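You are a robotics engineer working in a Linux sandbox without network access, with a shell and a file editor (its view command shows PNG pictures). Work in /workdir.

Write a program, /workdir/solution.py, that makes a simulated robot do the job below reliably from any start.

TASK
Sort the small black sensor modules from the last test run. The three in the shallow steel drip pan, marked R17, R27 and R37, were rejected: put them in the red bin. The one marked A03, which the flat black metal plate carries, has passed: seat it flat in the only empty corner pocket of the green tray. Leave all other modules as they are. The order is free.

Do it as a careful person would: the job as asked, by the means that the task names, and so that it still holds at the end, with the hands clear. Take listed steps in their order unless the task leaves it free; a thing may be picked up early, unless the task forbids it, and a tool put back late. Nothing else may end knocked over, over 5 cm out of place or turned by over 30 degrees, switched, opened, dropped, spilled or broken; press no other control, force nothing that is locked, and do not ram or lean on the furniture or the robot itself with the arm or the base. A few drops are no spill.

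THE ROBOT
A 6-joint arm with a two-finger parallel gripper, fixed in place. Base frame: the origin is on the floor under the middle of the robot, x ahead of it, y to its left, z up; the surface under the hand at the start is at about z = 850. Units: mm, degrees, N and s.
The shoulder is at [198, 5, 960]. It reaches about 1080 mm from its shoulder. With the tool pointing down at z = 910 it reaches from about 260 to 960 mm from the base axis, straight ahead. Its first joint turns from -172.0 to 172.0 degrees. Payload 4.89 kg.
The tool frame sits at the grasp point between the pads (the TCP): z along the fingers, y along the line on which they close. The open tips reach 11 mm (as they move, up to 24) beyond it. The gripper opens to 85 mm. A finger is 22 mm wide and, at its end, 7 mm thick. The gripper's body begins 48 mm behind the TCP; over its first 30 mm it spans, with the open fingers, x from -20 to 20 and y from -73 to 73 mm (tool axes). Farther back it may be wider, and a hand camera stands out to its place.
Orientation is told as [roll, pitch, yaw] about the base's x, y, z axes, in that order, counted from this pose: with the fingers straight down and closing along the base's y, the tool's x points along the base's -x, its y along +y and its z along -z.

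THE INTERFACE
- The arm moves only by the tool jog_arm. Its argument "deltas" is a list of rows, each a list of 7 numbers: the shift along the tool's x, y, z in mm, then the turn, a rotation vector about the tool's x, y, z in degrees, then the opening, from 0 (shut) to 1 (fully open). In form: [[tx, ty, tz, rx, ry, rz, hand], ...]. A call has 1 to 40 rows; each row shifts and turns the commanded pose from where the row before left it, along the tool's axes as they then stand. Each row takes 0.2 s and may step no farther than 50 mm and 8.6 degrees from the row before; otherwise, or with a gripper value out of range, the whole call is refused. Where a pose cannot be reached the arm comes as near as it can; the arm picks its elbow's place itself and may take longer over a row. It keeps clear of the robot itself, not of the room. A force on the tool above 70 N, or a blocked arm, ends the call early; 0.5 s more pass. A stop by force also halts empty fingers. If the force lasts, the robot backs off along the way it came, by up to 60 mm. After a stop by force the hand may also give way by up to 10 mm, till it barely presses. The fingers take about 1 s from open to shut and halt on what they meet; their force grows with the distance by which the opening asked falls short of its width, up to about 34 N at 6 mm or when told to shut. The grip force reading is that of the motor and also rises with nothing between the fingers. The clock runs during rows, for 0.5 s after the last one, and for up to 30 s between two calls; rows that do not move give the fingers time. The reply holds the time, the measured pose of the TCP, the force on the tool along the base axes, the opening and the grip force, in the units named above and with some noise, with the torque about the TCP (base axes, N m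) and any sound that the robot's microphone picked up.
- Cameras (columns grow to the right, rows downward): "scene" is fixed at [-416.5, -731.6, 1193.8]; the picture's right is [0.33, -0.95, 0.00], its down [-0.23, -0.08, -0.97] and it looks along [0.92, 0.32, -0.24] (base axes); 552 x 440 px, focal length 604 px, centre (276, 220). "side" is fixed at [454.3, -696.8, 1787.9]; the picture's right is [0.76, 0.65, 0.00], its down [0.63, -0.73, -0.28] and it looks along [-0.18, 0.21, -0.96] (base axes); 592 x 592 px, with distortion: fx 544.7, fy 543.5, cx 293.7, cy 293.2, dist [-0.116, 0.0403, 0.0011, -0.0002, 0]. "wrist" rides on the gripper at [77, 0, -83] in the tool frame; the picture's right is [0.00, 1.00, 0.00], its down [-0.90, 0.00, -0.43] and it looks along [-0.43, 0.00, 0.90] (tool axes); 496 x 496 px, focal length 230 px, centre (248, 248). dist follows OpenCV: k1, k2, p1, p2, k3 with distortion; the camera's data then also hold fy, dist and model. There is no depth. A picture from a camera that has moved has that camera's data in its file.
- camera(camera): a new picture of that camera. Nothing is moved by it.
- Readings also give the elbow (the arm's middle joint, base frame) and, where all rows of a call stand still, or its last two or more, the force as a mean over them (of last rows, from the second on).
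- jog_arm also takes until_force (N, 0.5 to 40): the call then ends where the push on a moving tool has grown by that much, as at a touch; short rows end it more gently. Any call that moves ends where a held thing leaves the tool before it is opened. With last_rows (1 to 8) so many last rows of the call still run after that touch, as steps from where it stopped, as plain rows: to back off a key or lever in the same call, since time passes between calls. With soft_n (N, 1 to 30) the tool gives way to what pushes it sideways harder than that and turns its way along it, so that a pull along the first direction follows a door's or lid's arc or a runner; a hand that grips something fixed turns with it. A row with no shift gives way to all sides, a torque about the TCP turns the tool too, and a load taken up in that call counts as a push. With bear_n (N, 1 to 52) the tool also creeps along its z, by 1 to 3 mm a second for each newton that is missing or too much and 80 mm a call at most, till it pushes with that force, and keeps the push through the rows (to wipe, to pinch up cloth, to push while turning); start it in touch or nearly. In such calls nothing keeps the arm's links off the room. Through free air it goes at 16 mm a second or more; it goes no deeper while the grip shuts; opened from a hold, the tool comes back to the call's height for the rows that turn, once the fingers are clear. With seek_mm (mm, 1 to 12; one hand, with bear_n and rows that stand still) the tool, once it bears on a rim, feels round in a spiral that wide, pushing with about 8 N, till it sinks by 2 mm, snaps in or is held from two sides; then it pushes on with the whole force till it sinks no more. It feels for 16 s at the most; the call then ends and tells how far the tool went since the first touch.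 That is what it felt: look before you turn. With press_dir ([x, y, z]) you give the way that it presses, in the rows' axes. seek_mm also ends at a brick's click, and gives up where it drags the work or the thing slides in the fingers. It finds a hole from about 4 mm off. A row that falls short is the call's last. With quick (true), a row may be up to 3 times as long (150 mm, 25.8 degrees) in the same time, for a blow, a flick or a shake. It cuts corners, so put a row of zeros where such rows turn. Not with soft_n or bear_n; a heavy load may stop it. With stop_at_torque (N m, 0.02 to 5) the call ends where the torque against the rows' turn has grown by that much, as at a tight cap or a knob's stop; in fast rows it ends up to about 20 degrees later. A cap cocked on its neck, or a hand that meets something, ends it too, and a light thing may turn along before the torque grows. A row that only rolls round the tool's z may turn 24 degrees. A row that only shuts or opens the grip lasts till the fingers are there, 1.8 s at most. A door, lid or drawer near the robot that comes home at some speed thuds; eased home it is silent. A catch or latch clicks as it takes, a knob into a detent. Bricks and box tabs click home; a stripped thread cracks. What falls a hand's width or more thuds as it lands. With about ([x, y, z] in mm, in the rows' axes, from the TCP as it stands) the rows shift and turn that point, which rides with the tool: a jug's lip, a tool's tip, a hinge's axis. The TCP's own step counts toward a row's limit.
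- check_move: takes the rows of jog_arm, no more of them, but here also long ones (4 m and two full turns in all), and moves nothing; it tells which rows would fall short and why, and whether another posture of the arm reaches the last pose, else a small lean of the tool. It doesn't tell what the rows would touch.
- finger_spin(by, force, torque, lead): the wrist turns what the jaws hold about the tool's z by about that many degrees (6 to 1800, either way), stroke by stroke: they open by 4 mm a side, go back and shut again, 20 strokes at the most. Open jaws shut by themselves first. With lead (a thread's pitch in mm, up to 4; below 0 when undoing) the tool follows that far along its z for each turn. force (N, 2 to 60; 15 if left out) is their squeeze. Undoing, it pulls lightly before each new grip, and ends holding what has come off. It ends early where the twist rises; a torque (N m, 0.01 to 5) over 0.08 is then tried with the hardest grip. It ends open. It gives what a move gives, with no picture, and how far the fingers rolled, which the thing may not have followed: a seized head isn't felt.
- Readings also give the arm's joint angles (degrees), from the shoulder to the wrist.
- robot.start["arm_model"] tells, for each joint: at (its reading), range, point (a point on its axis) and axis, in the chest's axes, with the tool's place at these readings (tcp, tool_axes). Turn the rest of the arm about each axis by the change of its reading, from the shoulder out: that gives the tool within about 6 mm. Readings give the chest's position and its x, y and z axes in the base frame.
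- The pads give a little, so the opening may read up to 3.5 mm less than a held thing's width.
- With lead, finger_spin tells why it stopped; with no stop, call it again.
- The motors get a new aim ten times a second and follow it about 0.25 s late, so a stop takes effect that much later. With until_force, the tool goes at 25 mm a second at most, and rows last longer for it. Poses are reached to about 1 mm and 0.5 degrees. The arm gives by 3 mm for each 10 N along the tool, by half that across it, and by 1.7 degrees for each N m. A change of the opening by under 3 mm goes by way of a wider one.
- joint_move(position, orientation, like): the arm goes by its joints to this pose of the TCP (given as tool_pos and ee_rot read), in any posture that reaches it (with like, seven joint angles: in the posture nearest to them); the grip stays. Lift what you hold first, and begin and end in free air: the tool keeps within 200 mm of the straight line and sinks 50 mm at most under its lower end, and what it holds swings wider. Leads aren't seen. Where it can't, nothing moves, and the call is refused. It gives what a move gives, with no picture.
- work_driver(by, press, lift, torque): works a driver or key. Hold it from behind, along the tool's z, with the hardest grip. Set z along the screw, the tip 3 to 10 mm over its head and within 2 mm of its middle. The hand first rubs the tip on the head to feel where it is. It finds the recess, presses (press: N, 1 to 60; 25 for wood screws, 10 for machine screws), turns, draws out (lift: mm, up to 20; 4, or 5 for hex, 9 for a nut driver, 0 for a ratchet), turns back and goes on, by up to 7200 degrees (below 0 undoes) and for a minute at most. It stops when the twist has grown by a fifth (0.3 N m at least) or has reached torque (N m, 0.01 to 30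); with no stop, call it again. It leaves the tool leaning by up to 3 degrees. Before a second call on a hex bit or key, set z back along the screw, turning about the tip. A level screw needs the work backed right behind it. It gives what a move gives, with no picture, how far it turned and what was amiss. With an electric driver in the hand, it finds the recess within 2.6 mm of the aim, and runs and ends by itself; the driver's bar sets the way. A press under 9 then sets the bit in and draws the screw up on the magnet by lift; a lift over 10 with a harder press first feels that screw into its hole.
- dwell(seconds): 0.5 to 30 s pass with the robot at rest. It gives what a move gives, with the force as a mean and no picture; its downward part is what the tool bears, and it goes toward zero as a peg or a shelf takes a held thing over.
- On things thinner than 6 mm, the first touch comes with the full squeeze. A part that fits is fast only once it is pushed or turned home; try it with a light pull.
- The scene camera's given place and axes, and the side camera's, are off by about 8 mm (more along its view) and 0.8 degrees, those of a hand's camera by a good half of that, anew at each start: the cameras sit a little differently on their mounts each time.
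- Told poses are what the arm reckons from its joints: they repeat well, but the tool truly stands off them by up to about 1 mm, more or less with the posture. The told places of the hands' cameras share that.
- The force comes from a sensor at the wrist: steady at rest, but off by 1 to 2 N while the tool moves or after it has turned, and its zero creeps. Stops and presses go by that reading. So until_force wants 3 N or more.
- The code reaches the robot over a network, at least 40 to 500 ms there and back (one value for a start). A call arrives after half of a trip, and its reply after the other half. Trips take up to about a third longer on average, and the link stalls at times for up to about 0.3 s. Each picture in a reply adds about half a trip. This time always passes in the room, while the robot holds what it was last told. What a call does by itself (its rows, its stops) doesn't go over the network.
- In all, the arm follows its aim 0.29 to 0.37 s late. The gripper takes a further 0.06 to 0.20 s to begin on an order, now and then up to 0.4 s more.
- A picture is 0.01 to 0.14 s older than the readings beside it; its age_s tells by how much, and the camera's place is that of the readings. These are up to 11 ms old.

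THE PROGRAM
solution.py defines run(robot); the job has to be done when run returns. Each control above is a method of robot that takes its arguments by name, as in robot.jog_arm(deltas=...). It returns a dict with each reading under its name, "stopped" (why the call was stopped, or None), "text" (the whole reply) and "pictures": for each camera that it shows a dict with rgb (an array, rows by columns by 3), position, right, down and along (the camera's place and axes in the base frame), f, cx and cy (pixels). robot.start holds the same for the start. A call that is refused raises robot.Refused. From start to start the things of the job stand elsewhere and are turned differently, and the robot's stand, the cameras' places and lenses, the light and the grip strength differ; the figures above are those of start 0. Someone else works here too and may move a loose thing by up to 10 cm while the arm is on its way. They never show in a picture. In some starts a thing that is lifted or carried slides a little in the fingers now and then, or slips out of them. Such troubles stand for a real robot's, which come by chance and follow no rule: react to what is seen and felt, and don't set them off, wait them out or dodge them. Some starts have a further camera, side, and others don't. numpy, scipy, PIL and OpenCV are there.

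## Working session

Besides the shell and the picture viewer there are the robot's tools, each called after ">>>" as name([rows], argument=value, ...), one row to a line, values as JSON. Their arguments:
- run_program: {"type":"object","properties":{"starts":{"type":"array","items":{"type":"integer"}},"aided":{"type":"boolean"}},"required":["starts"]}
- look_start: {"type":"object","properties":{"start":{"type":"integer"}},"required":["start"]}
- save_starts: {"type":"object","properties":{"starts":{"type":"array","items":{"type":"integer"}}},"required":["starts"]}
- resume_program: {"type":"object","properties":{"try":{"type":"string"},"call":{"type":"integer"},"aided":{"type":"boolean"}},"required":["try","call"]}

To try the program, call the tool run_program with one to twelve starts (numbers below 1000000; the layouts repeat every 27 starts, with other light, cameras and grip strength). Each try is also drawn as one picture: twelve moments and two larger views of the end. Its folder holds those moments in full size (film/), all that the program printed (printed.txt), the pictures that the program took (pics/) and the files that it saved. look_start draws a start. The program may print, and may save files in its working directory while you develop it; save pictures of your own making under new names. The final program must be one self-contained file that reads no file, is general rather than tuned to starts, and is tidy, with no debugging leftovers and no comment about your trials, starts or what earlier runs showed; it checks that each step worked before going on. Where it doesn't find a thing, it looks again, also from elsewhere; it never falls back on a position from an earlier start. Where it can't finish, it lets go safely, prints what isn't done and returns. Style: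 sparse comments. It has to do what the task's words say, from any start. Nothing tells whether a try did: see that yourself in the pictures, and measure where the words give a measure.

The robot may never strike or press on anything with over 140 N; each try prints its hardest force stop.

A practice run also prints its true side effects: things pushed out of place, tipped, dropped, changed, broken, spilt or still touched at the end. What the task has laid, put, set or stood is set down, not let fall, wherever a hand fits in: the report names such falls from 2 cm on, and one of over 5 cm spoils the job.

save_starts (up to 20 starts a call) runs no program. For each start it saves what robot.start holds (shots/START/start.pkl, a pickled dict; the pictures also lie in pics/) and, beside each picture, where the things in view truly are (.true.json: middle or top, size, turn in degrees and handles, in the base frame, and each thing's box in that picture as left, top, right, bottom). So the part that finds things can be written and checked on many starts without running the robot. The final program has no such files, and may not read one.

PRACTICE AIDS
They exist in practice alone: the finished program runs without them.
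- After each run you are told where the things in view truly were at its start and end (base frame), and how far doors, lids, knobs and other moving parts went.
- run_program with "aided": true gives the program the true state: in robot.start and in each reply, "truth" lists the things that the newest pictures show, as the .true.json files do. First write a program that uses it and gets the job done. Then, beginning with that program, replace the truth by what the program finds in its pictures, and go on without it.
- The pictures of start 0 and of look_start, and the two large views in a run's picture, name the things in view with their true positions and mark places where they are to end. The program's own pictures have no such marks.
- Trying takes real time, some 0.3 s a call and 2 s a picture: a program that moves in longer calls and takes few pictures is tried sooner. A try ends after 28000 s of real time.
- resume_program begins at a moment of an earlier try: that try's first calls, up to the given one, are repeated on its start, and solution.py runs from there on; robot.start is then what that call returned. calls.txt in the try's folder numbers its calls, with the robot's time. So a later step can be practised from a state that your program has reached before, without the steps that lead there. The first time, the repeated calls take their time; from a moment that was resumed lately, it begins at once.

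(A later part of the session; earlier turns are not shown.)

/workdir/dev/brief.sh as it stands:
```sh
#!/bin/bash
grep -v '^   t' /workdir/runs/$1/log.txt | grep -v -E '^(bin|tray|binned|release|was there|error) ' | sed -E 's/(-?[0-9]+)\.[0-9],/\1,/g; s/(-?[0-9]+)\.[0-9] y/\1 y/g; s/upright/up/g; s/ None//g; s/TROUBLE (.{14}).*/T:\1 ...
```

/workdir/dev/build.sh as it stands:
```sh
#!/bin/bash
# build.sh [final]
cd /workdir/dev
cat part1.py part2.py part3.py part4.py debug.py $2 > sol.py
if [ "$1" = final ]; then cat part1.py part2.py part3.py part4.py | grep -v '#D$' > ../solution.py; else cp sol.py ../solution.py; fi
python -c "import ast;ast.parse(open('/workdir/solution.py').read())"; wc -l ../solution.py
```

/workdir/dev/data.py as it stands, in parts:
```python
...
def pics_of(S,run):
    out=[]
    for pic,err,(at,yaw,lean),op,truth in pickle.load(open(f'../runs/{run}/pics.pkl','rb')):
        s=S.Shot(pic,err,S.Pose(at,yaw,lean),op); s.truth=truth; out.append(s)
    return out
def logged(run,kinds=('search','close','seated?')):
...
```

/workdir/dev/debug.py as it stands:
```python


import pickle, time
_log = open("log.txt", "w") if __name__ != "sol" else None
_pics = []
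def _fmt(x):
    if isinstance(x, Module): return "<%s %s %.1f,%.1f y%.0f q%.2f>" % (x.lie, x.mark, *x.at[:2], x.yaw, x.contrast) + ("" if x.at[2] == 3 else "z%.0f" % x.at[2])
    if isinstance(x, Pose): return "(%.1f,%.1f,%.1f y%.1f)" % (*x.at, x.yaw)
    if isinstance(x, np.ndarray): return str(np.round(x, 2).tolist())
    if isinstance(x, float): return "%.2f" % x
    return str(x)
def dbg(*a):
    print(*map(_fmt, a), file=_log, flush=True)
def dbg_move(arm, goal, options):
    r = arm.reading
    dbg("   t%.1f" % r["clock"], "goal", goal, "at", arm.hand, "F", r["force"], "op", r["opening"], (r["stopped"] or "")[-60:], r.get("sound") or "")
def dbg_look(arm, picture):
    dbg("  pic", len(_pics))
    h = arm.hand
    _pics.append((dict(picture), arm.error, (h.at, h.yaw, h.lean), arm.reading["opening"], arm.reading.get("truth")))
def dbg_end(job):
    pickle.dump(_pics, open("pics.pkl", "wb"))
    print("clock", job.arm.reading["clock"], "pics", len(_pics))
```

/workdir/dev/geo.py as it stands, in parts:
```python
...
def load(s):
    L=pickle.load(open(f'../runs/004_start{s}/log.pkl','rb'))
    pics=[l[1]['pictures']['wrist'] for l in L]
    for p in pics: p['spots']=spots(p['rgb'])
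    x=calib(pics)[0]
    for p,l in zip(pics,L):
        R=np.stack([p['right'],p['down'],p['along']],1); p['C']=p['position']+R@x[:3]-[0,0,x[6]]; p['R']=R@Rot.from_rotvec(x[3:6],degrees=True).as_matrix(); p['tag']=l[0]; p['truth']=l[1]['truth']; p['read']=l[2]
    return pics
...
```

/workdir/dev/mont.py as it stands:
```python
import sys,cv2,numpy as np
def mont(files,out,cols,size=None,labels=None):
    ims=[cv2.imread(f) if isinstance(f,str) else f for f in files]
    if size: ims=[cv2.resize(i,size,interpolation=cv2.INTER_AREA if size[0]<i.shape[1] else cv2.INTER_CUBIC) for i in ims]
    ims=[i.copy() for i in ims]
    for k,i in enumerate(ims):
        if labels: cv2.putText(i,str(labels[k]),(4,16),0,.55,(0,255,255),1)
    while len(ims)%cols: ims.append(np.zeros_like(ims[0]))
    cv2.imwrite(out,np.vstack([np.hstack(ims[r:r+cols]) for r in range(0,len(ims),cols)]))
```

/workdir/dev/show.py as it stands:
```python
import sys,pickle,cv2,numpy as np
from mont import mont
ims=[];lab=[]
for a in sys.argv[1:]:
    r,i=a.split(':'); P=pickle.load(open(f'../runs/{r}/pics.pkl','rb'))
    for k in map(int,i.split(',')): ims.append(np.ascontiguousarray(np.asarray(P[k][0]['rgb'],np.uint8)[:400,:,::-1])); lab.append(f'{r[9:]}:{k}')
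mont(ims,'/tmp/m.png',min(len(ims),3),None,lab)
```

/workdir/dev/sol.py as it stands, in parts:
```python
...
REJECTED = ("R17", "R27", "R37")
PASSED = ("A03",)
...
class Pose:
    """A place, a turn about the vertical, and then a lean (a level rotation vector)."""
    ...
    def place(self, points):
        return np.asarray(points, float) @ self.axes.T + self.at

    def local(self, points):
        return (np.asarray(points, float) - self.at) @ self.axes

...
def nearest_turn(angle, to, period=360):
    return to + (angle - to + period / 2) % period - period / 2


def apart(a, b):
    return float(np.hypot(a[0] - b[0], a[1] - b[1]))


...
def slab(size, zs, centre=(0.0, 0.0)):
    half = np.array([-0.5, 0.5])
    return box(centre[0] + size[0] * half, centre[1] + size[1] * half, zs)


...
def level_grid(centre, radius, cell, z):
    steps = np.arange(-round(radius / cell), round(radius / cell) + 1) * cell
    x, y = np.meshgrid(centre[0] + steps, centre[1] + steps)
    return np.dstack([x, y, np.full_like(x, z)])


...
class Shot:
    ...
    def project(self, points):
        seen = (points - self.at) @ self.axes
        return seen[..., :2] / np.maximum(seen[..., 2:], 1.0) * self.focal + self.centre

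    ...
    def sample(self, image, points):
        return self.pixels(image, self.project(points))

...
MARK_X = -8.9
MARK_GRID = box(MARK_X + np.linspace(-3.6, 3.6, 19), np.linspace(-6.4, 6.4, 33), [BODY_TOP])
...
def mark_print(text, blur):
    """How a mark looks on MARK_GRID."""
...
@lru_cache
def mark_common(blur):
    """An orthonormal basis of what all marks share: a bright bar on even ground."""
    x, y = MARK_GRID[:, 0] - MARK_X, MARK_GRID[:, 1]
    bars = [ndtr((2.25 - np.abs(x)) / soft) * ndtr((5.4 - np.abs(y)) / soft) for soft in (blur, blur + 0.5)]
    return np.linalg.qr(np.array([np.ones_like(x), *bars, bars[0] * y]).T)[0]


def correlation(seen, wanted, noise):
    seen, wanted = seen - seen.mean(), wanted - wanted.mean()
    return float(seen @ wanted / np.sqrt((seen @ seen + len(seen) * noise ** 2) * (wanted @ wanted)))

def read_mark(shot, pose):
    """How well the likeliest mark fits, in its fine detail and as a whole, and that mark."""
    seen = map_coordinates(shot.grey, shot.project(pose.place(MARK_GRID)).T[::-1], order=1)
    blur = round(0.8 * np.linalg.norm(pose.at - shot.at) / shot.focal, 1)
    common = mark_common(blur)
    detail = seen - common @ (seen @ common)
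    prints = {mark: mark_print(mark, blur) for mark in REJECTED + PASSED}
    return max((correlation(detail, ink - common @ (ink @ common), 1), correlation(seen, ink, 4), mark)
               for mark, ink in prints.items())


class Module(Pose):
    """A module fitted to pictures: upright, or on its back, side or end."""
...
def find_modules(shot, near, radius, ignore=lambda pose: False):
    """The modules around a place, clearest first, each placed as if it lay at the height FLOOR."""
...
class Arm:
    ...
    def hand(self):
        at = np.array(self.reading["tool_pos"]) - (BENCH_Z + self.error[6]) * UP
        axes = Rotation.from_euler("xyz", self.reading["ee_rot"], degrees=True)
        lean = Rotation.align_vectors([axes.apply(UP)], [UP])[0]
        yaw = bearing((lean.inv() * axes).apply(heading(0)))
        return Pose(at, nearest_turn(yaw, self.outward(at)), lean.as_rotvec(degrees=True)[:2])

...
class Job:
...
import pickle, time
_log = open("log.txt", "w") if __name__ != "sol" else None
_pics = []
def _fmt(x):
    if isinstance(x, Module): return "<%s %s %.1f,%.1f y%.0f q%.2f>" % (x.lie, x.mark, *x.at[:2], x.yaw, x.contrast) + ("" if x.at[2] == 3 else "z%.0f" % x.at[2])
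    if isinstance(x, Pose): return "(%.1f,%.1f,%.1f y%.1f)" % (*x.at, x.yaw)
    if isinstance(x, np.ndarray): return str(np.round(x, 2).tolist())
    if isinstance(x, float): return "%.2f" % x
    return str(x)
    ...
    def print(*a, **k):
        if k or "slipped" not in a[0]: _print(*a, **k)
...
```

```bash
cd /workdir/dev; ./brief.sh 016_start6 170 | tail -n +10 | grep -v -E '\]$|search \+[0-9]$'; ./brief.sh 016_start0 170 | tail -n 14;  grep -h 'seat rise' ../runs/016*/log.txt | tr '\n' ' '
```

```text
 9 [(187, -661, 4, -124, 0)];search <up A03 187,-661 y326 q0.91> +0
 10 [(187, -661, 4, -124, 0)];close <up A03 185,-661 y326 q0.94>;grip (185,-661,27 y-33.8) ground -0.25 tips 2.24 op 14.70;INJECT;T:the module sli
 12 [(260, -783, 12, 127, 0)];search <up 260,-785 y215 q0.52> +0
 14 [(260, -783, 12, 127, 0)];examine <up A03 261,-783 y216 q0.49>
 15 [(260, -783, 12, 127, 0)];close <up A03 261,-785 y216 q0.46>;grip (257,-780,27 y-54.0) ground 7.17 tips 6.99 op 25.90;INJECT;T:the module sli
 17 [(264, -715, 4, -91, 180)];search <back 263,-713 y0 q0.98> +0
 19 [(264, -715, 4, -91, 180)];examine <back 263,-715 y179 q0.95>z0
 20 [(264, -715, 4, -91, 180)];close <back 263,-715 y178 q0.98>z0;grip (264,-699,26 y-91.2) ground 3.38 tips 3.26 op 0.00;T:the fingers mi
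 22 [];search <back 271,-720 y151 q0.97> +0
 24 [];examine <back 272,-723 y151 q0.98>z0
 25 [];close <back 272,-723 y150 q0.95>z0;grip (277,-713,26 y-118.5) ground -0.21 tips 0.06 op 25.90;INJECT;T:the module sli
 27 [(276, -653, 4, -115, 180)];search <back 275,-652 y155 q1.00> +0
 29 [(276, -653, 4, -115, 180)];examine <back 275,-654 y155 q1.00>z0
 30 [(276, -653, 4, -115, 180)];close <back 275,-654 y154 q1.00>z0;grip (278,-648,26 y-115.3) ground -0.18 tips -0.27 op 25.90;INJECT;T:the module sli
 32 [(289, -620, 7, 73, 90)];search <side 287,-618 y161 q0.99> +0
 34 [(289, -620, 7, 73, 90)];examine <side 289,-619 y162 q0.99>z0
 35 [(194, -646, 7, -119, 90)];close <side 290,-620 y148 q0.01>z0;T:a module is no
 37 [(194, -646, 7, -119, 90)];search <side 195,-644 y163 q0.99> +0
 39 [(194, -646, 7, -119, 90)];examine <side 194,-645 y341 q0.99>z0
 40 [(194, -646, 7, -119, 90)];close <side 194,-645 y342 q1.00>z0;grip (196,-640,26 y-109.3) ground -0.23 tips -0.21 op 25.90
 42 [(263, -628, 4, -132, 180)];search <back 262,-627 y138 q0.99> +0
 44 [(263, -628, 4, -132, 180)];examine <back 263,-628 y319 q1.00>z0
 45 [(263, -628, 4, -132, 180)];close <back 263,-628 y319 q1.00>z0;grip (266,-623,26 y-131.5) ground -0.07 tips -0.07 op 25.90
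 47 [(260, -631, 7, 60, 90)];search <side 259,-631 y135 q0.84> +0
 49 [(260, -631, 7, 60, 90)];examine <side 259,-632 y138 q0.95>z0
 50 [(260, -631, 7, 60, 90)];close <side 259,-632 y138 q0.99>z0;grip (263,-628,26 y-132.1) ground -0.23 tips -0.10 op 25.90
 52 [(260, -629, 4, 47, 0)];search <up 259,-628 y137 q0.86> +0
 54 [(260, -629, 4, 47, 0)];examine <up 258,-628 y137 q0.95>
 55 [(260, -629, 4, 47, 0)];close <up 259,-628 y137 q0.96>;grip (259,-628,27 y-43.2) ground -0.38 tips 2.39 op 14.70
 56 [(236, -739, 24, 45, 0)];heldz19 False [1.61, -0.76, -27.28] [1.81, 0.01, -27.28] 180.14 179.76;seat tips 6.93 4.22
 57 [(235, -739, 7, 44, 0)];seated? <up A03 235,-740 y136 q0.54> [-0.51, 1.04, 0.0] -1.25
 58 [(235, -739, 7, 44, 0)];seated? <up A03 235,-740 y134 q0.12> [-0.81, 0.49, 0.0] -1.38;seat rise 0.07;
 45 [(237, -740, 10, 45, 10)];close <up A03 237,-741 y136 q-0.20>;grip (237,-741,27 y-43.8) ground 7.40 tips 8.03 op 15.10
 46 [(241, -632, 4, 16, 0)];search +0
 47 [(241, -632, 4, 16, 0)];search <back 240,-630 y105 q0.88> +0
 48 [(241, -632, 4, 16, 0)]
 49 [(241, -632, 4, 16, 0)];examine <back 241,-632 y106 q0.91>z0
 50 [(241, -632, 4, 16, 0)];close <back 241,-632 y107 q0.88>z0;grip (235,-633,26 y15.9) ground 0.27 tips 0.44 op 25.90;T:the module sli
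 51 [(274, -618, 4, -103, 0)];search +0
 52 [(274, -618, 4, -103, 0)];search <up 272,-617 y347 q0.81> +0
 53 [(274, -618, 4, -103, 0)]
 54 [(274, -618, 4, -103, 0)];examine <up 272,-617 y347 q0.84>
 55 [(274, -618, 4, -103, 0)];close <up A03 272,-618 y347 q0.91>;grip (272,-618,27 y-12.6) ground 0.26 tips 2.77 op 14.80
 56 [];heldz19 False [1.79, 0.86, -27.09] [1, 0.41, -27.1] 360.22 360.71;seat tips 7.49 4.95
 57 [];seated? <up A03 235,-739 y315 q0.49> [0.06, -0.05, 0.0] -2.21
 58 [];seated? <up A03 235,-739 y315 q-0.04> [-0.27, -0.43, 0.0] -1.99;seat rise -0.15;
seat rise -0.15 seat rise 0.08 seat rise -0.94 seat rise 0.07 
```

```bash
cd /workdir/dev; ./brief.sh 016_start0 200 | sed -n 38,46p; python show.py 016_start0:40,41,42,47,49,50
```

```text
 37 [(237, -740, 10, 45, 10)];seated? <up A03 237,-742 y135 q0.01> [-3.63, 0.71, 0.0] 1.37
 38 [(237, -740, 10, 45, 10)];seated? <up A03 236,-740 y135 q0.22> [-1.86, -0.31, 0.0] -0.44;T:A03 does not l
 39 [(237, -740, 10, 45, 10)];search +0
 40 [(237, -740, 10, 45, 10)];search <up 237,-744 y133 q0.35> +0
 41 [(237, -740, 10, 45, 10)]
 42 [(237, -740, 10, 45, 10)];examine <up 235,-741 y132 q0.12>
 43 [(237, -740, 10, 45, 10)]
 44 [(237, -740, 10, 45, 10)];seated? <up A03 236,-740 y135 q0.20> [-1.89, -0.33, 0.0] -0.37
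 45 [(237, -740, 10, 45, 10)];close <up A03 237,-741 y136 q-0.20>;grip (237,-741,27 y-43.8) ground 7.40 tips 8.03 op 15.10
```

View /tmp/m.png

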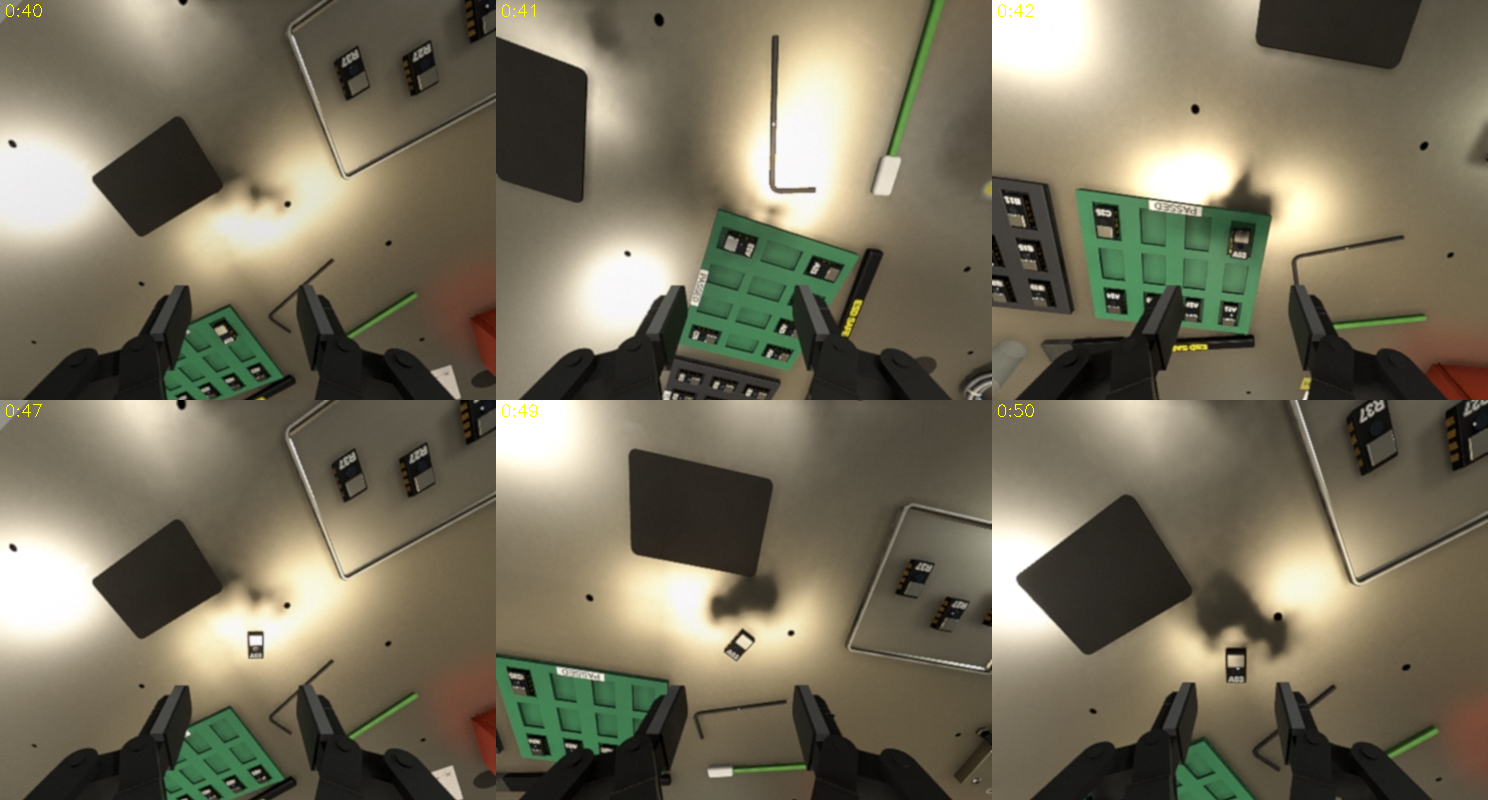

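```bash
cd /workdir/dev; ./brief.sh 016_start0 200 | sed -n 34,38p; cat > t15.py <<'E'
from data import *
import sol as S
ims=[];lab=[]
for run,ks in (('016_start0',(47,48,49,50,52,53,54)),('016_start6',(52,53,54,55))):
  sh=pics_of(S,run)
  for k in ks:
    s=sh[k]
    T=[t for t in s.truth if t['name']=='sensor module' and t['yaw']!=-135][0]
    at=np.array(T['centre'])-[0,0,850]
    m=S.Module([s],S.Pose([*at[:2],3],T['yaw']+90),'upright')
    print(run,k,S._fmt(m),m.credible,'%.2f'%m.fit,np.round(S.read_mark(s,m)[:2],2),[S._fmt(x)+'%.2f'%x.fit for x in S.find_modules(s,at,18)])
    g=m.place(S.level_grid((0,0),18,0.15,S.BODY_TOP))
    ims.append(np.dstack([np.nan_to_num(s.sample(s.rgb[...,c],g)) for c in (2,1,0)]).astype(np.uint8)); lab.append(str(k))
mont(ims,'/tmp/m.png',6,None,lab)
E
python t15.py
```

```text
 33 [(243, -635, 4, -45, 0)]
 34 [(243, -635, 4, -45, 0)];examine <up 242,-634 y44 q0.87>
 35 [(243, -635, 4, -45, 0)];close <up 244,-633 y45 q0.93>;grip (244,-633,27 y-135.3) ground 0.50 tips 2.97 op 15.10
 36 [(236, -740, 21, 45, 0)];heldz18 False [0.95, 0.21, -27.05] [0.41, 0, -27.05] 180.00 180.72;seat tips 12.19 9.70
 37 [(237, -740, 10, 45, 10)];seated? <up A03 237,-742 y135 q0.01> [-3.63, 0.71, 0.0] 1.37
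016_start0 47 <upright None 240.7,-630.7 y106 q0.88> False 3.99 [0.31 0.59] ['<back None 240.5,-630.9 y105 q0.88>0.63']
016_start0 48 <upright None 241.7,-630.7 y105 q0.88> False 4.31 [0.32 0.65] []
016_start0 49 <upright None 240.2,-631.4 y106 q0.89> False 4.61 [0.35 0.72] []
016_start0 50 <upright None 240.9,-630.9 y106 q0.88> True 5.03 [0.39 0.78] ['<upright None 240.9,-630.9 y106 q0.88>5.03']
016_start0 52 <upright None 272.7,-617.2 y-13 q0.81> True 5.22 [0.46 0.91] ['<upright None 272.7,-617.2 y347 q0.81>5.22']
016_start0 53 <upright None 274.3,-617.1 y-13 q0.88> True 4.64 [0.38 0.77] []
016_start0 54 <upright None 272.7,-617.6 y-13 q0.84> True 5.45 [0.6  0.93] ['<upright None 272.7,-617.6 y347 q0.84>5.45']
016_start6 52 <upright None 259.4,-628.1 y136 q0.86> True 4.93 [0.46 0.78] ['<upright None 259.4,-628.1 y136 q0.86>4.93']
016_start6 53 <upright None 260.6,-628.3 y136 q0.89> True 5.41 [0.51 0.85] ['<upright None 260.6,-628.2 y136 q0.89>5.41']
016_start6 54 <upright None 258.7,-628.8 y137 q0.95> True 5.48 [0.5  0.83] ['<upright None 258.7,-628.8 y137 q0.95>5.48']
016_start6 55 <upright None 258.9,-628.6 y137 q0.96> True 5.94 [0.61 0.88] ['<upright None 258.9,-628.6 y137 q0.96>5.94']
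```

View /tmp/m.png

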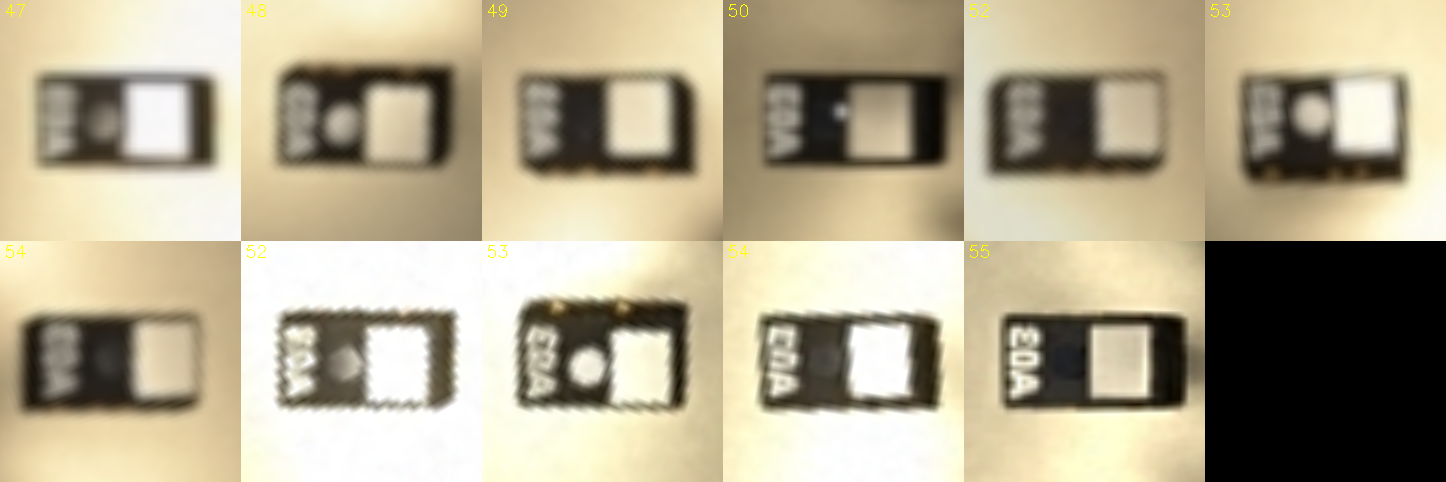

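```bash
cd /workdir/dev; cp sol.py sol_old.py; sed -i 's/__name__ != "sol"/not __name__.startswith("sol_") and __name__ != "sol"/' sol_old.py debug.py; cat > ed.py <<'E'
def edit(f,pairs):
    p=open(f).read()
    for a,b in pairs:
        assert p.count(a)==1,(a,p.count(a)); p=p.replace(a,b)
    open(f,'w').write(p)
E
python - <<'E'
from ed import edit
edit('part2.py',[('''def mark_common(blur):
    """An orthonormal basis of what all marks share: a bright bar on even ground."""
    x, y = MARK_GRID[:, 0] - MARK_X, MARK_GRID[:, 1]
    bars = [ndtr((2.25 - np.abs(x)) / soft) * ndtr((5.4 - np.abs(y)) / soft) for soft in (blur, blur + 0.5)]
    return np.linalg.qr(np.array([np.ones_like(x), *bars, bars[0] * y]).T)[0]


def correlation(seen, wanted, noise):
    seen, wanted = seen - seen.mean(), wanted - wanted.mean()
''','''def mark_backdrops(blur):
    """Orthonormal bases for a mark's ground, with light spilling over its edges, and for that with a bright bar."""
    x, y, _ = MARK_GRID.T
    ground = [np.ones_like(x), *(ndtr(out / (blur + 0.2)) for out in (-x - 12.8, y - 7.1, -y - 7.1))]
    bars = [ndtr((2.25 - np.abs(x - MARK_X)) / soft) * ndtr((5.4 - np.abs(y)) / soft) for soft in (blur, blur + 0.5)]
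    basis = np.linalg.qr(np.array([*ground, *bars, bars[0] * y]).T)[0]
    return basis[:, :len(ground)], basis


def correlation(seen, wanted, backdrop, noise):
    seen, wanted = seen - backdrop @ (seen @ backdrop), wanted - backdrop @ (wanted @ backdrop)
'''),('''    common = mark_common(blur)
    detail = seen - common @ (seen @ common)
    prints = {mark: mark_print(mark, blur) for mark in REJECTED + PASSED}
    return max((correlation(detail, ink - common @ (ink @ common), 1), correlation(seen, ink, 4), mark)
               for mark, ink in prints.items())
''','''    ground, bar = mark_backdrops(blur)
    prints = {mark: mark_print(mark, blur) for mark in REJECTED + PASSED}
    return max((correlation(seen, ink, bar, 1), correlation(seen, ink, ground, 4), mark)
               for mark, ink in prints.items())
''')])
E
./build.sh; cat > t16.py <<'E'
from data import *
import sol as S, sol_old as O, glob, os
from multiprocessing import Pool
def work(run):
    out=[]; rng=np.random.default_rng(0)
    sh=pics_of(S,run)
    for k,s in enumerate(sh):
        if not s.truth or s.hand.at[2]>120 or s.opening<40: continue
        for T in s.truth:
            if not T['name'].endswith('sensor module') or T['tilt']>3: continue
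            at=np.array(T['centre'])-[0,0,850]
            if S.apart(at,s.hand.at)>(12 if s.hand.at[2]<70 else 45) or not np.isfinite(s.sample(s.grey,S.Pose(at,T['yaw']+90).place(S.slab(S.MODULE,[3])))).all(): continue
            z=at[2]-4.5; d=rng.normal(size=3)
            row=[k,s.hand.at[2],z,T['name'].startswith('rej'),S.nearest_turn(T['yaw']+90-s.hand.yaw,0)]
            for M in (O,S):
                m=M.Module([s],M.Pose([at[0]+d[0]*.6,at[1]+d[1]*.6,z],T['yaw']+90+3*d[2]),'upright')
                row+=[*S.Pose(at,T['yaw']+90).local(m.at)[:2],*M.read_mark(s,m)[:2],m.credible]
            out.append(row)
    return out
if __name__=='__main__':
    runs=[p.split('/')[2] for p in sorted(glob.glob('../runs/01[3-9]*/pics.pkl'))]
    A=np.array(sum(Pool(os.cpu_count()).map(work,runs),[]),float); np.save('/tmp/A.npy',A)
    for close in (1,0):
      for bench in (1,0):
        for lo,hi in ((0,45),(45,135),(135,181)):
            B=A[((A[:,1]<70)==close)&((A[:,2]<1)==bench)&(abs(A[:,4])>=lo)&(abs(A[:,4])<hi)]
            if len(B): print('close' if close else 'far','bench' if bench else 'other',lo,len(B),*['| x %.2f±%.2f y %.2f±%.2f det %.2f/%.2f wh %.2f/%.2f cred %.2f'%(B[:,o].mean(),B[:,o].std(),B[:,o+1].mean(),B[:,o+1].std(),np.percentile(B[:,o+2],10),np.median(B[:,o+2]),B[:,o+3].min(),np.median(B[:,o+3]),B[:,o+4].mean()) for o in (5,10)])
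E
nproc; OMP_NUM_THREADS=1 python t16.py; python - <<'E'
import pickle
print(pickle.load(open('/workdir/runs/016_start0/pics.pkl','rb'))[50][4][0])
E
```

```text
1325 ../solution.py
2
close bench 0 32 | x 0.45±0.65 y 0.13±0.60 det 0.77/0.82 wh 0.91/0.96 cred 1.00 | x 0.45±0.65 y 0.13±0.60 det 0.78/0.83 wh 0.89/0.95 cred 1.00
close bench 45 2 | x -0.18±0.01 y 0.35±0.03 det 0.55/0.66 wh 0.91/0.92 cred 1.00 | x -0.22±0.02 y 0.33±0.06 det 0.77/0.80 wh 0.92/0.94 cred 1.00
close bench 135 9 | x -0.84±0.73 y 0.23±0.26 det 0.44/0.67 wh 0.80/0.89 cred 1.00 | x -0.93±0.71 y 0.22±0.28 det 0.69/0.82 wh 0.92/0.95 cred 1.00
close other 0 86 | x 0.01±0.73 y 0.15±0.71 det 0.75/0.81 wh 0.61/0.95 cred 0.99 | x 0.01±0.73 y 0.11±0.71 det 0.75/0.82 wh 0.62/0.94 cred 0.97
close other 45 8 | x -0.18±0.75 y -0.15±0.48 det 0.74/0.82 wh 0.91/0.97 cred 1.00 | x -0.19±0.75 y -0.15±0.50 det 0.78/0.83 wh 0.92/0.97 cred 1.00
close other 135 7 | x -0.67±0.42 y 0.88±0.73 det 0.69/0.75 wh 0.93/0.96 cred 1.00 | x -0.68±0.42 y 0.89±0.67 det 0.76/0.80 wh 0.95/0.95 cred 1.00
far bench 0 18 | x 0.55±0.62 y 0.14±0.54 det 0.67/0.78 wh 0.92/0.95 cred 1.00 | x 0.54±0.63 y 0.13±0.55 det 0.72/0.80 wh 0.89/0.94 cred 1.00
far bench 45 24 | x 0.10±0.65 y 0.12±0.53 det 0.37/0.55 wh 0.74/0.85 cred 0.92 | x -0.05±0.65 y 0.04±0.57 det 0.72/0.75 wh 0.90/0.95 cred 1.00
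far bench 135 13 | x -0.30±0.33 y 0.19±0.35 det 0.35/0.53 wh 0.62/0.85 cred 0.62 | x -0.53±0.40 y 0.18±0.38 det 0.64/0.76 wh 0.89/0.95 cred 1.00
far other 0 146 | x 0.04±0.76 y 0.06±0.77 det 0.59/0.73 wh 0.90/0.95 cred 1.00 | x 0.03±0.76 y 0.05±0.76 det 0.59/0.74 wh 0.70/0.92 cred 0.99
far other 45 34 | x 0.45±0.65 y -0.26±0.57 det 0.67/0.78 wh 0.91/0.93 cred 1.00 | x 0.45±0.65 y -0.26±0.56 det 0.68/0.80 wh 0.87/0.92 cred 1.00
far other 135 3 | x -0.22±0.34 y 0.38±0.69 det 0.72/0.78 wh 0.95/0.95 cred 1.00 | x -0.20±0.37 y 0.37±0.68 det 0.77/0.78 wh 0.93/0.96 cred 1.00
{'name': 'rejected sensor module', 'centre': [332.0, -445.0, 858.0], 'size': [15.0, 26.0, 9.0], 'yaw': -135.0, 'tilt': 0, 'foot_top_z': [854.0, 863.0]}
```

```bash
cd /workdir/dev; python - <<'E'
import numpy as np,pickle
np.set_printoptions(precision=2,suppress=True,linewidth=200)
A=np.load('/tmp/A.npy'); print(A[A[:,13]<0.86])
P=pickle.load(open('/workdir/runs/016_start0/pics.pkl','rb'))
for k in (35,36,37): print([t for t in P[k][4] if t['name']=='sensor module' and t['yaw']!=-135],P[k][2])
E
awk '/pic 35 /,/pic 37 /' ../runs/016_start0/log.txt | cut -c1-190; python show.py 016_start0:36,56 016_start6:56; python - <<'E'
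import cv2,numpy as np
m=cv2.imread('/tmp/m.png'); cv2.imwrite('/tmp/m.png',cv2.resize(np.hstack([m[230:350,i*496+190:i*496+310] for i in range(3)]),None,fx=4,fy=4,interpolation=cv2.INTER_CUBIC))
E
```

```text
[[  4.    95.68   2.5    0.    25.4   -1.09   1.51   0.61   0.9    1.    -1.09   1.52   0.61   0.86   1.  ]
 [169.    59.42   2.5    0.    23.3   -0.87   0.82   0.73   0.91   1.    -0.63  -1.02   0.42   0.66   0.  ]
 [ 39.    60.59   2.5    0.     1.    -0.03  -0.7    0.37   0.61   0.     0.18  -0.93   0.4    0.64   0.  ]
 [  4.    96.48   2.5    0.    25.3   -0.93   1.65   0.59   0.9    1.    -0.94   1.65   0.59   0.86   1.  ]
 [134.    59.95   2.5    0.     0.2   -1.45   1.39   0.77   0.92   1.    -1.49  -0.34   0.39   0.62   0.  ]
 [136.   109.65   2.5    0.    19.5   -1.09   1.28   0.66   0.94   1.    -1.02  -0.48   0.45   0.7    0.  ]]
[{'name': 'sensor module', 'centre': [243.0, -635.0, 854.0], 'size': [15.0, 26.0, 9.0], 'yaw': -45.0, 'tilt': 0, 'foot_top_z': [850.0, 859.0]}] (array([ 242.6 , -634.4 ,   60.05]), -135.80034906655933, array([-0.  , -0.28]))
[{'name': 'sensor module', 'centre': [236.0, -740.0, 871.0], 'size': [15.0, 26.0, 9.0], 'yaw': 45.0, 'tilt': 0, 'foot_top_z': [866.0, 875.0]}] (array([ 234.  , -739.7 ,   45.55]), -45.099825466853275, array([0.07, 0.21]))
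[{'name': 'sensor module', 'centre': [237.0, -740.0, 860.0], 'size': [15.0, 26.0, 9.0], 'yaw': 45.0, 'tilt': 10, 'foot_top_z': [853.0, 866.0]}] (array([ 235.5 , -739.6 ,   59.55]), -76.40000000000002, array([ 0.05, -0.19]))
  pic 35 [(243, -635, 4, -45, 0)]
close <upright None 244.5,-633.8 y45 q0.93>
   t337.7 goal (244.5,-633.8,60.1 y-135.3) at (244.7,-633.5,60.4 y-135.3) F [0.1, -0.1, -0.2] op 25.90  
   t341.2 goal (244.5,-633.8,19.5 y-135.3) at (243.9,-633.9,24.6 y-135.3) F [0.2, 0.1, 1.2] op 25.90 ose now lies on the row's line, as far along as the tool got 
   t342.4 goal (243.9,-633.9,28.1 y-135.3) at (243.8,-634.0,27.7 y-135.3) F [0.3, -0.1, 0.2] op 25.90  
   t343.8 goal (243.8,-634.0,27.7 y-135.3) at (243.8,-634.0,27.6 y-135.3) F [0.5, -0.2, 0.2] op 15.10  
grip (244.5,-633.8,27.5 y-135.3) ground 0.50 tips 2.97 opening 15.10
   t345.4 goal (243.8,-634.0,46.0 y-135.3) at (243.9,-633.7,46.7 y-135.3) F [0.0, 0.3, -0.3] op 15.10  
   t350.1 goal (234.4,-739.9,46.0 y-44.9) at (234.0,-739.7,45.6 y-45.1) F [-1.8, -0.5, 0.0] op 14.80  
  pic 36 [(236, -740, 21, 45, 0)]
tray (225.3,-805.6,0.0 y135.2)
held <upright None 234.5,-739.6 y136 q0.27>z18 False [0.95, 0.21, -27.05] [0.41, 0.5, -27.05] 180.00 180.72
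   t352.5 goal (234.8,-738.9,25.1 y-44.8) at (235.1,-739.4,36.8 y-44.6) F [0.5, 0.1, 0.8] op 14.80 ose now lies on the row's line, as far along as the tool got 
seat tips 12.19 9.70
   t353.9 goal (235.1,-739.4,36.8 y-44.6) at (235.1,-739.4,36.8 y-44.6) F [0.5, 0.0, 0.6] op 22.00  
   t355.9 goal (235.1,-739.4,96.0 y-44.6) at (234.9,-738.9,95.8 y-44.6) F [0.7, 0.5, -0.2] op 22.00  
   t358.4 goal (235.2,-739.3,95.8 y-76.7) at (235.2,-739.0,95.7 y-76.9) F [1.9, 0.5, -0.2] op 60.10  
   t361.0 goal (235.2,-739.3,60.0 y-76.7) at (235.5,-739.6,59.6 y-76.4) F [-0.5, -0.4, 0.1] op 60.10  
  pic 37 [(237, -740, 10, 45, 10)]
```

View /tmp/m.png

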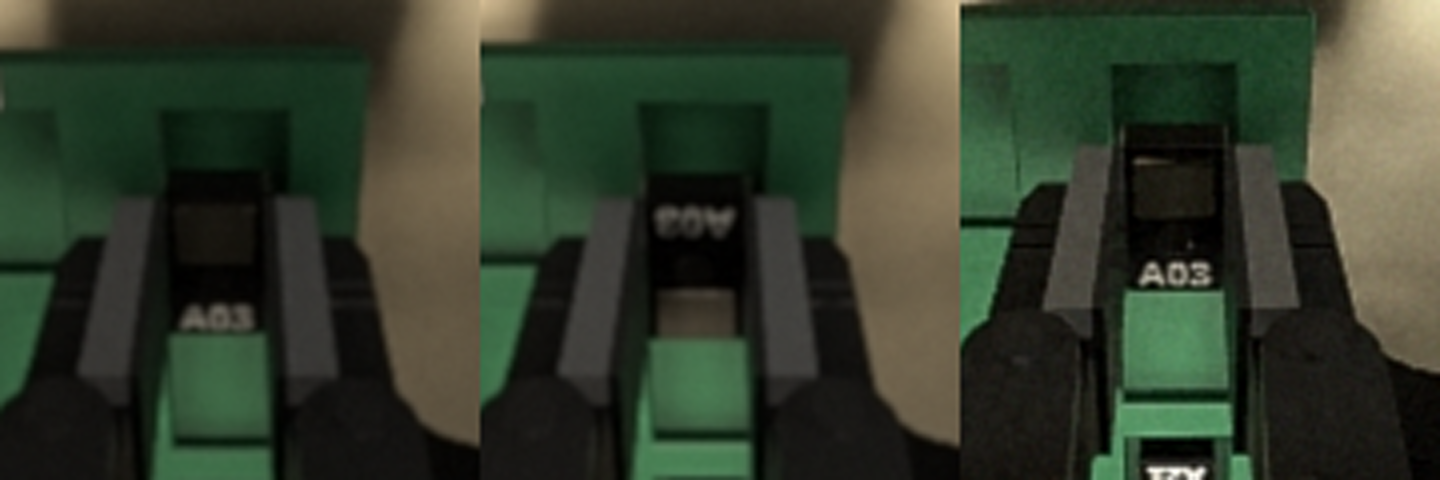

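```bash
cd /workdir/dev; for v in '(-x - 12.8, np.abs(y) - 7.1)' '(-x - 12.8,)'; do cp part2.py /tmp/p2.py; sed -i "s/(-x - 12.8, y - 7.1, -y - 7.1)/$v/" part2.py; ./build.sh >/dev/null; cp /tmp/p2.py part2.py; OMP_NUM_THREADS=1 python t16.py | awk -F'|' '{print $1 $3}'; done
```

```text
close bench 0 32  x 0.45±0.64 y 0.13±0.60 det 0.78/0.83 wh 0.89/0.95 cred 1.00
close bench 45 2  x -0.22±0.02 y 0.37±0.02 det 0.64/0.73 wh 0.92/0.92 cred 1.00
close bench 135 9  x -0.93±0.71 y 0.23±0.27 det 0.68/0.82 wh 0.92/0.95 cred 1.00
close other 0 86  x 0.01±0.73 y 0.11±0.70 det 0.75/0.82 wh 0.62/0.94 cred 0.97
close other 45 8  x -0.19±0.75 y -0.15±0.49 det 0.77/0.83 wh 0.91/0.96 cred 1.00
close other 135 7  x -0.68±0.42 y 0.87±0.71 det 0.76/0.80 wh 0.95/0.95 cred 1.00
far bench 0 18  x 0.55±0.63 y 0.14±0.54 det 0.69/0.79 wh 0.89/0.94 cred 1.00
far bench 45 24  x -0.05±0.64 y 0.10±0.52 det 0.54/0.73 wh 0.89/0.92 cred 1.00
far bench 135 13  x -0.53±0.39 y 0.19±0.34 det 0.59/0.76 wh 0.89/0.95 cred 1.00
far other 0 146  x 0.03±0.76 y 0.05±0.76 det 0.59/0.74 wh 0.70/0.92 cred 0.99
far other 45 34  x 0.46±0.65 y -0.27±0.56 det 0.67/0.80 wh 0.87/0.92 cred 1.00
far other 135 3  x -0.20±0.37 y 0.38±0.69 det 0.77/0.78 wh 0.92/0.95 cred 1.00
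close bench 0 32  x 0.45±0.65 y 0.13±0.60 det 0.78/0.82 wh 0.90/0.95 cred 1.00
close bench 45 2  x -0.23±0.02 y 0.38±0.02 det 0.60/0.70 wh 0.93/0.93 cred 1.00
close bench 135 9  x -0.93±0.71 y 0.23±0.28 det 0.68/0.82 wh 0.93/0.96 cred 1.00
close other 0 86  x 0.01±0.73 y 0.15±0.71 det 0.75/0.81 wh 0.59/0.95 cred 0.99
close other 45 8  x -0.19±0.75 y -0.15±0.49 det 0.76/0.82 wh 0.91/0.97 cred 1.00
close other 135 7  x -0.67±0.43 y 0.89±0.72 det 0.75/0.80 wh 0.96/0.96 cred 1.00
far bench 0 18  x 0.54±0.63 y 0.14±0.54 det 0.68/0.78 wh 0.91/0.94 cred 1.00
far bench 45 24  x -0.06±0.65 y 0.12±0.50 det 0.48/0.69 wh 0.88/0.92 cred 1.00
far bench 135 13  x -0.53±0.40 y 0.18±0.35 det 0.56/0.75 wh 0.90/0.96 cred 1.00
far other 0 146  x 0.03±0.76 y 0.06±0.77 det 0.60/0.74 wh 0.88/0.94 cred 1.00
far other 45 34  x 0.45±0.65 y -0.26±0.56 det 0.67/0.79 wh 0.90/0.93 cred 1.00
far other 135 3  x -0.20±0.36 y 0.38±0.68 det 0.77/0.78 wh 0.94/0.96 cred 1.00
```

```bash
cd /workdir/dev; python - <<'E'
from ed import edit
edit('part2.py',[('''    ground = [np.ones_like(x), *(ndtr(out / (blur + 0.2)) for out in (-x - 12.8, y - 7.1, -y - 7.1))]
''','''    end, *sides = (ndtr(out / (blur + 0.2)) for out in (-x - 12.8, y - 7.1, -y - 7.1))
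'''),('''    basis = np.linalg.qr(np.array([*ground, *bars, bars[0] * y]).T)[0]
    return basis[:, :len(ground)], basis
''','''    basis = np.linalg.qr(np.array([np.ones_like(x), end, *sides, *bars, bars[0] * y]).T)[0]
    return basis[:, :2], basis
''')])
E
./build.sh >/dev/null;  OMP_NUM_THREADS=1 python t16.py | awk -F'|' '{print $1 $3}'; cat > t17.py <<'E'
from data import *
import sol as S, sol_old as O, glob, os
from multiprocessing import Pool
def work(run):
    out=[]; n=0
    sh=pics_of(S,run)
    for k,kind,_ in logged(run,('search',))[::2]:
        s=sh[k]; n+=1
        a,b=(M.find_modules(s,s.hand.at,120) for M in (O,S))
        T=[np.array(t['centre']) for t in s.truth if t['name'].endswith('sensor module')]
        for tag,x,y in (('gone',a,b),('new',b,a)):
            for m in x:
                if not any(S.apart(m.at,o.at)<3 and o.lie==m.lie for o in y):
                    out.append('%s:%d %s %s %s q%.2f true%.0f'%(run,k,tag,m.lie,m.mark,m.contrast,min([S.apart(m.at,t) for t in T]+[999])))
    return out+['%s n=%d'%(run,n)]
if __name__=='__main__':
    runs=[p.split('/')[2] for p in sorted(glob.glob('../runs/01[4-9]*/pics.pkl'))]
    print(*sum(Pool(2).map(work,runs,1),[]),sep='; ')
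E
time OMP_NUM_THREADS=1 python t17.py
```

```text
close bench 0 32  x 0.45±0.65 y 0.13±0.60 det 0.78/0.83 wh 0.90/0.95 cred 1.00
close bench 45 2  x -0.23±0.03 y 0.36±0.04 det 0.77/0.80 wh 0.93/0.93 cred 1.00
close bench 135 9  x -0.93±0.71 y 0.23±0.28 det 0.69/0.82 wh 0.93/0.96 cred 1.00
close other 0 86  x 0.01±0.73 y 0.15±0.71 det 0.75/0.82 wh 0.59/0.95 cred 0.99
close other 45 8  x -0.19±0.75 y -0.15±0.49 det 0.77/0.83 wh 0.91/0.97 cred 1.00
close other 135 7  x -0.67±0.43 y 0.89±0.72 det 0.75/0.80 wh 0.96/0.96 cred 1.00
far bench 0 18  x 0.54±0.63 y 0.14±0.54 det 0.72/0.80 wh 0.91/0.94 cred 1.00
far bench 45 24  x -0.06±0.65 y 0.08±0.53 det 0.70/0.74 wh 0.88/0.92 cred 1.00
far bench 135 13  x -0.54±0.40 y 0.18±0.36 det 0.64/0.76 wh 0.90/0.96 cred 1.00
far other 0 146  x 0.03±0.76 y 0.06±0.77 det 0.60/0.74 wh 0.88/0.94 cred 1.00
far other 45 34  x 0.45±0.65 y -0.25±0.57 det 0.68/0.80 wh 0.90/0.93 cred 1.00
far other 135 3  x -0.20±0.37 y 0.38±0.69 det 0.77/0.78 wh 0.94/0.96 cred 1.00
Still running in the background as job /tmp/bash_jobs.1000/a64ec1f5365d (pid 4255).
```

```bash
tail -n 1 /tmp/bash_jobs.1000/a64ec1f5365d/stdout | cut -c1-2500; tail -n 4 /tmp/bash_jobs.1000/a64ec1f5365d/stderr
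```

```text
014_start1 n=9; 014_start11:65 gone upright A03 q0.30 true1; 014_start11 n=16; 014_start21 n=8; 014_start22 n=20; 014_start5 n=41; 014_start7 n=13; 015_start4 n=8; 015_start6:12 gone upright A03 q0.88 true1; 015_start6 n=6; 015_start8 n=6; 016_start0:17 gone upright None q0.85 true1; 016_start0:32 gone back None q0.88 true1; 016_start0:32 new upright A03 q0.87 true1; 016_start0:47 gone back None q0.89 true1; 016_start0:47 new upright None q0.89 true1; 016_start0 n=10; 016_start13:9 gone upright R27 q0.92 true1; 016_start13 n=8; 016_start14 n=6; 016_start6 n=11

real	9m22.918s
user	17m46.547s
sys	0m3.202s
```

```bash
cd /workdir/dev; cat > t18.py <<'E'
from data import *
import sol as S, sol_old as O
for run,k in (('014_start11',65),('015_start6',12),('016_start0',17),('016_start13',9)):
    s=pics_of(S,run)[k]
    a,b=(M.find_modules(s,s.hand.at,120) for M in (O,S))
    for m in a:
        if not any(S.apart(m.at,o.at)<3 for o in b):
            n=S.Module([s],m,'upright')
            print(run,k,O._fmt(m),'d%.0f'%S.apart(m.at,s.hand.at),s.project(m.at).round(),O.read_mark(s,m),'|',S._fmt(n),n.credible,S.read_mark(s,n))
E
python t18.py
```

```text
014_start11 65 <upright A03 213.4,-708.6 y321 q0.30> d98 [290. 310.] (0.6517976099867098, 0.902588971286886, 'A03') | <upright None 213.5,-708.7 y321 q0.30> False (0.6406265532415772, 0.885833549019247, 'A03')
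015_start6 12 <upright A03 240.9,-845.7 y-42 q0.88> d124 [235. 330.] (0.6912851213766473, 0.9468884805355496, 'A03') | <upright A03 240.9,-845.7 y-42 q0.88> True (0.678254109265846, 0.9361460283158629, 'A03')
016_start0 17 <upright None 240.7,-846.0 y-43 q0.85> d124 [234. 337.] (0.6161540393725022, 0.9439846450923408, 'A03') | <upright None 240.7,-846.0 y-42 q0.85> True (0.589862385935858, 0.9344355082557958, 'A03')
016_start13 9 <upright R27 239.9,-846.6 y317 q0.92> d124 [234. 332.] (0.7046347210577275, 0.95925513650825, 'R27') | <upright R27 239.8,-846.6 y316 q0.92> True (0.7240960532420772, 0.9466460909062747, 'R27')
```

```bash
cd /workdir/dev; ./build.sh dev inject.py
```

```text
1364 ../solution.py
```

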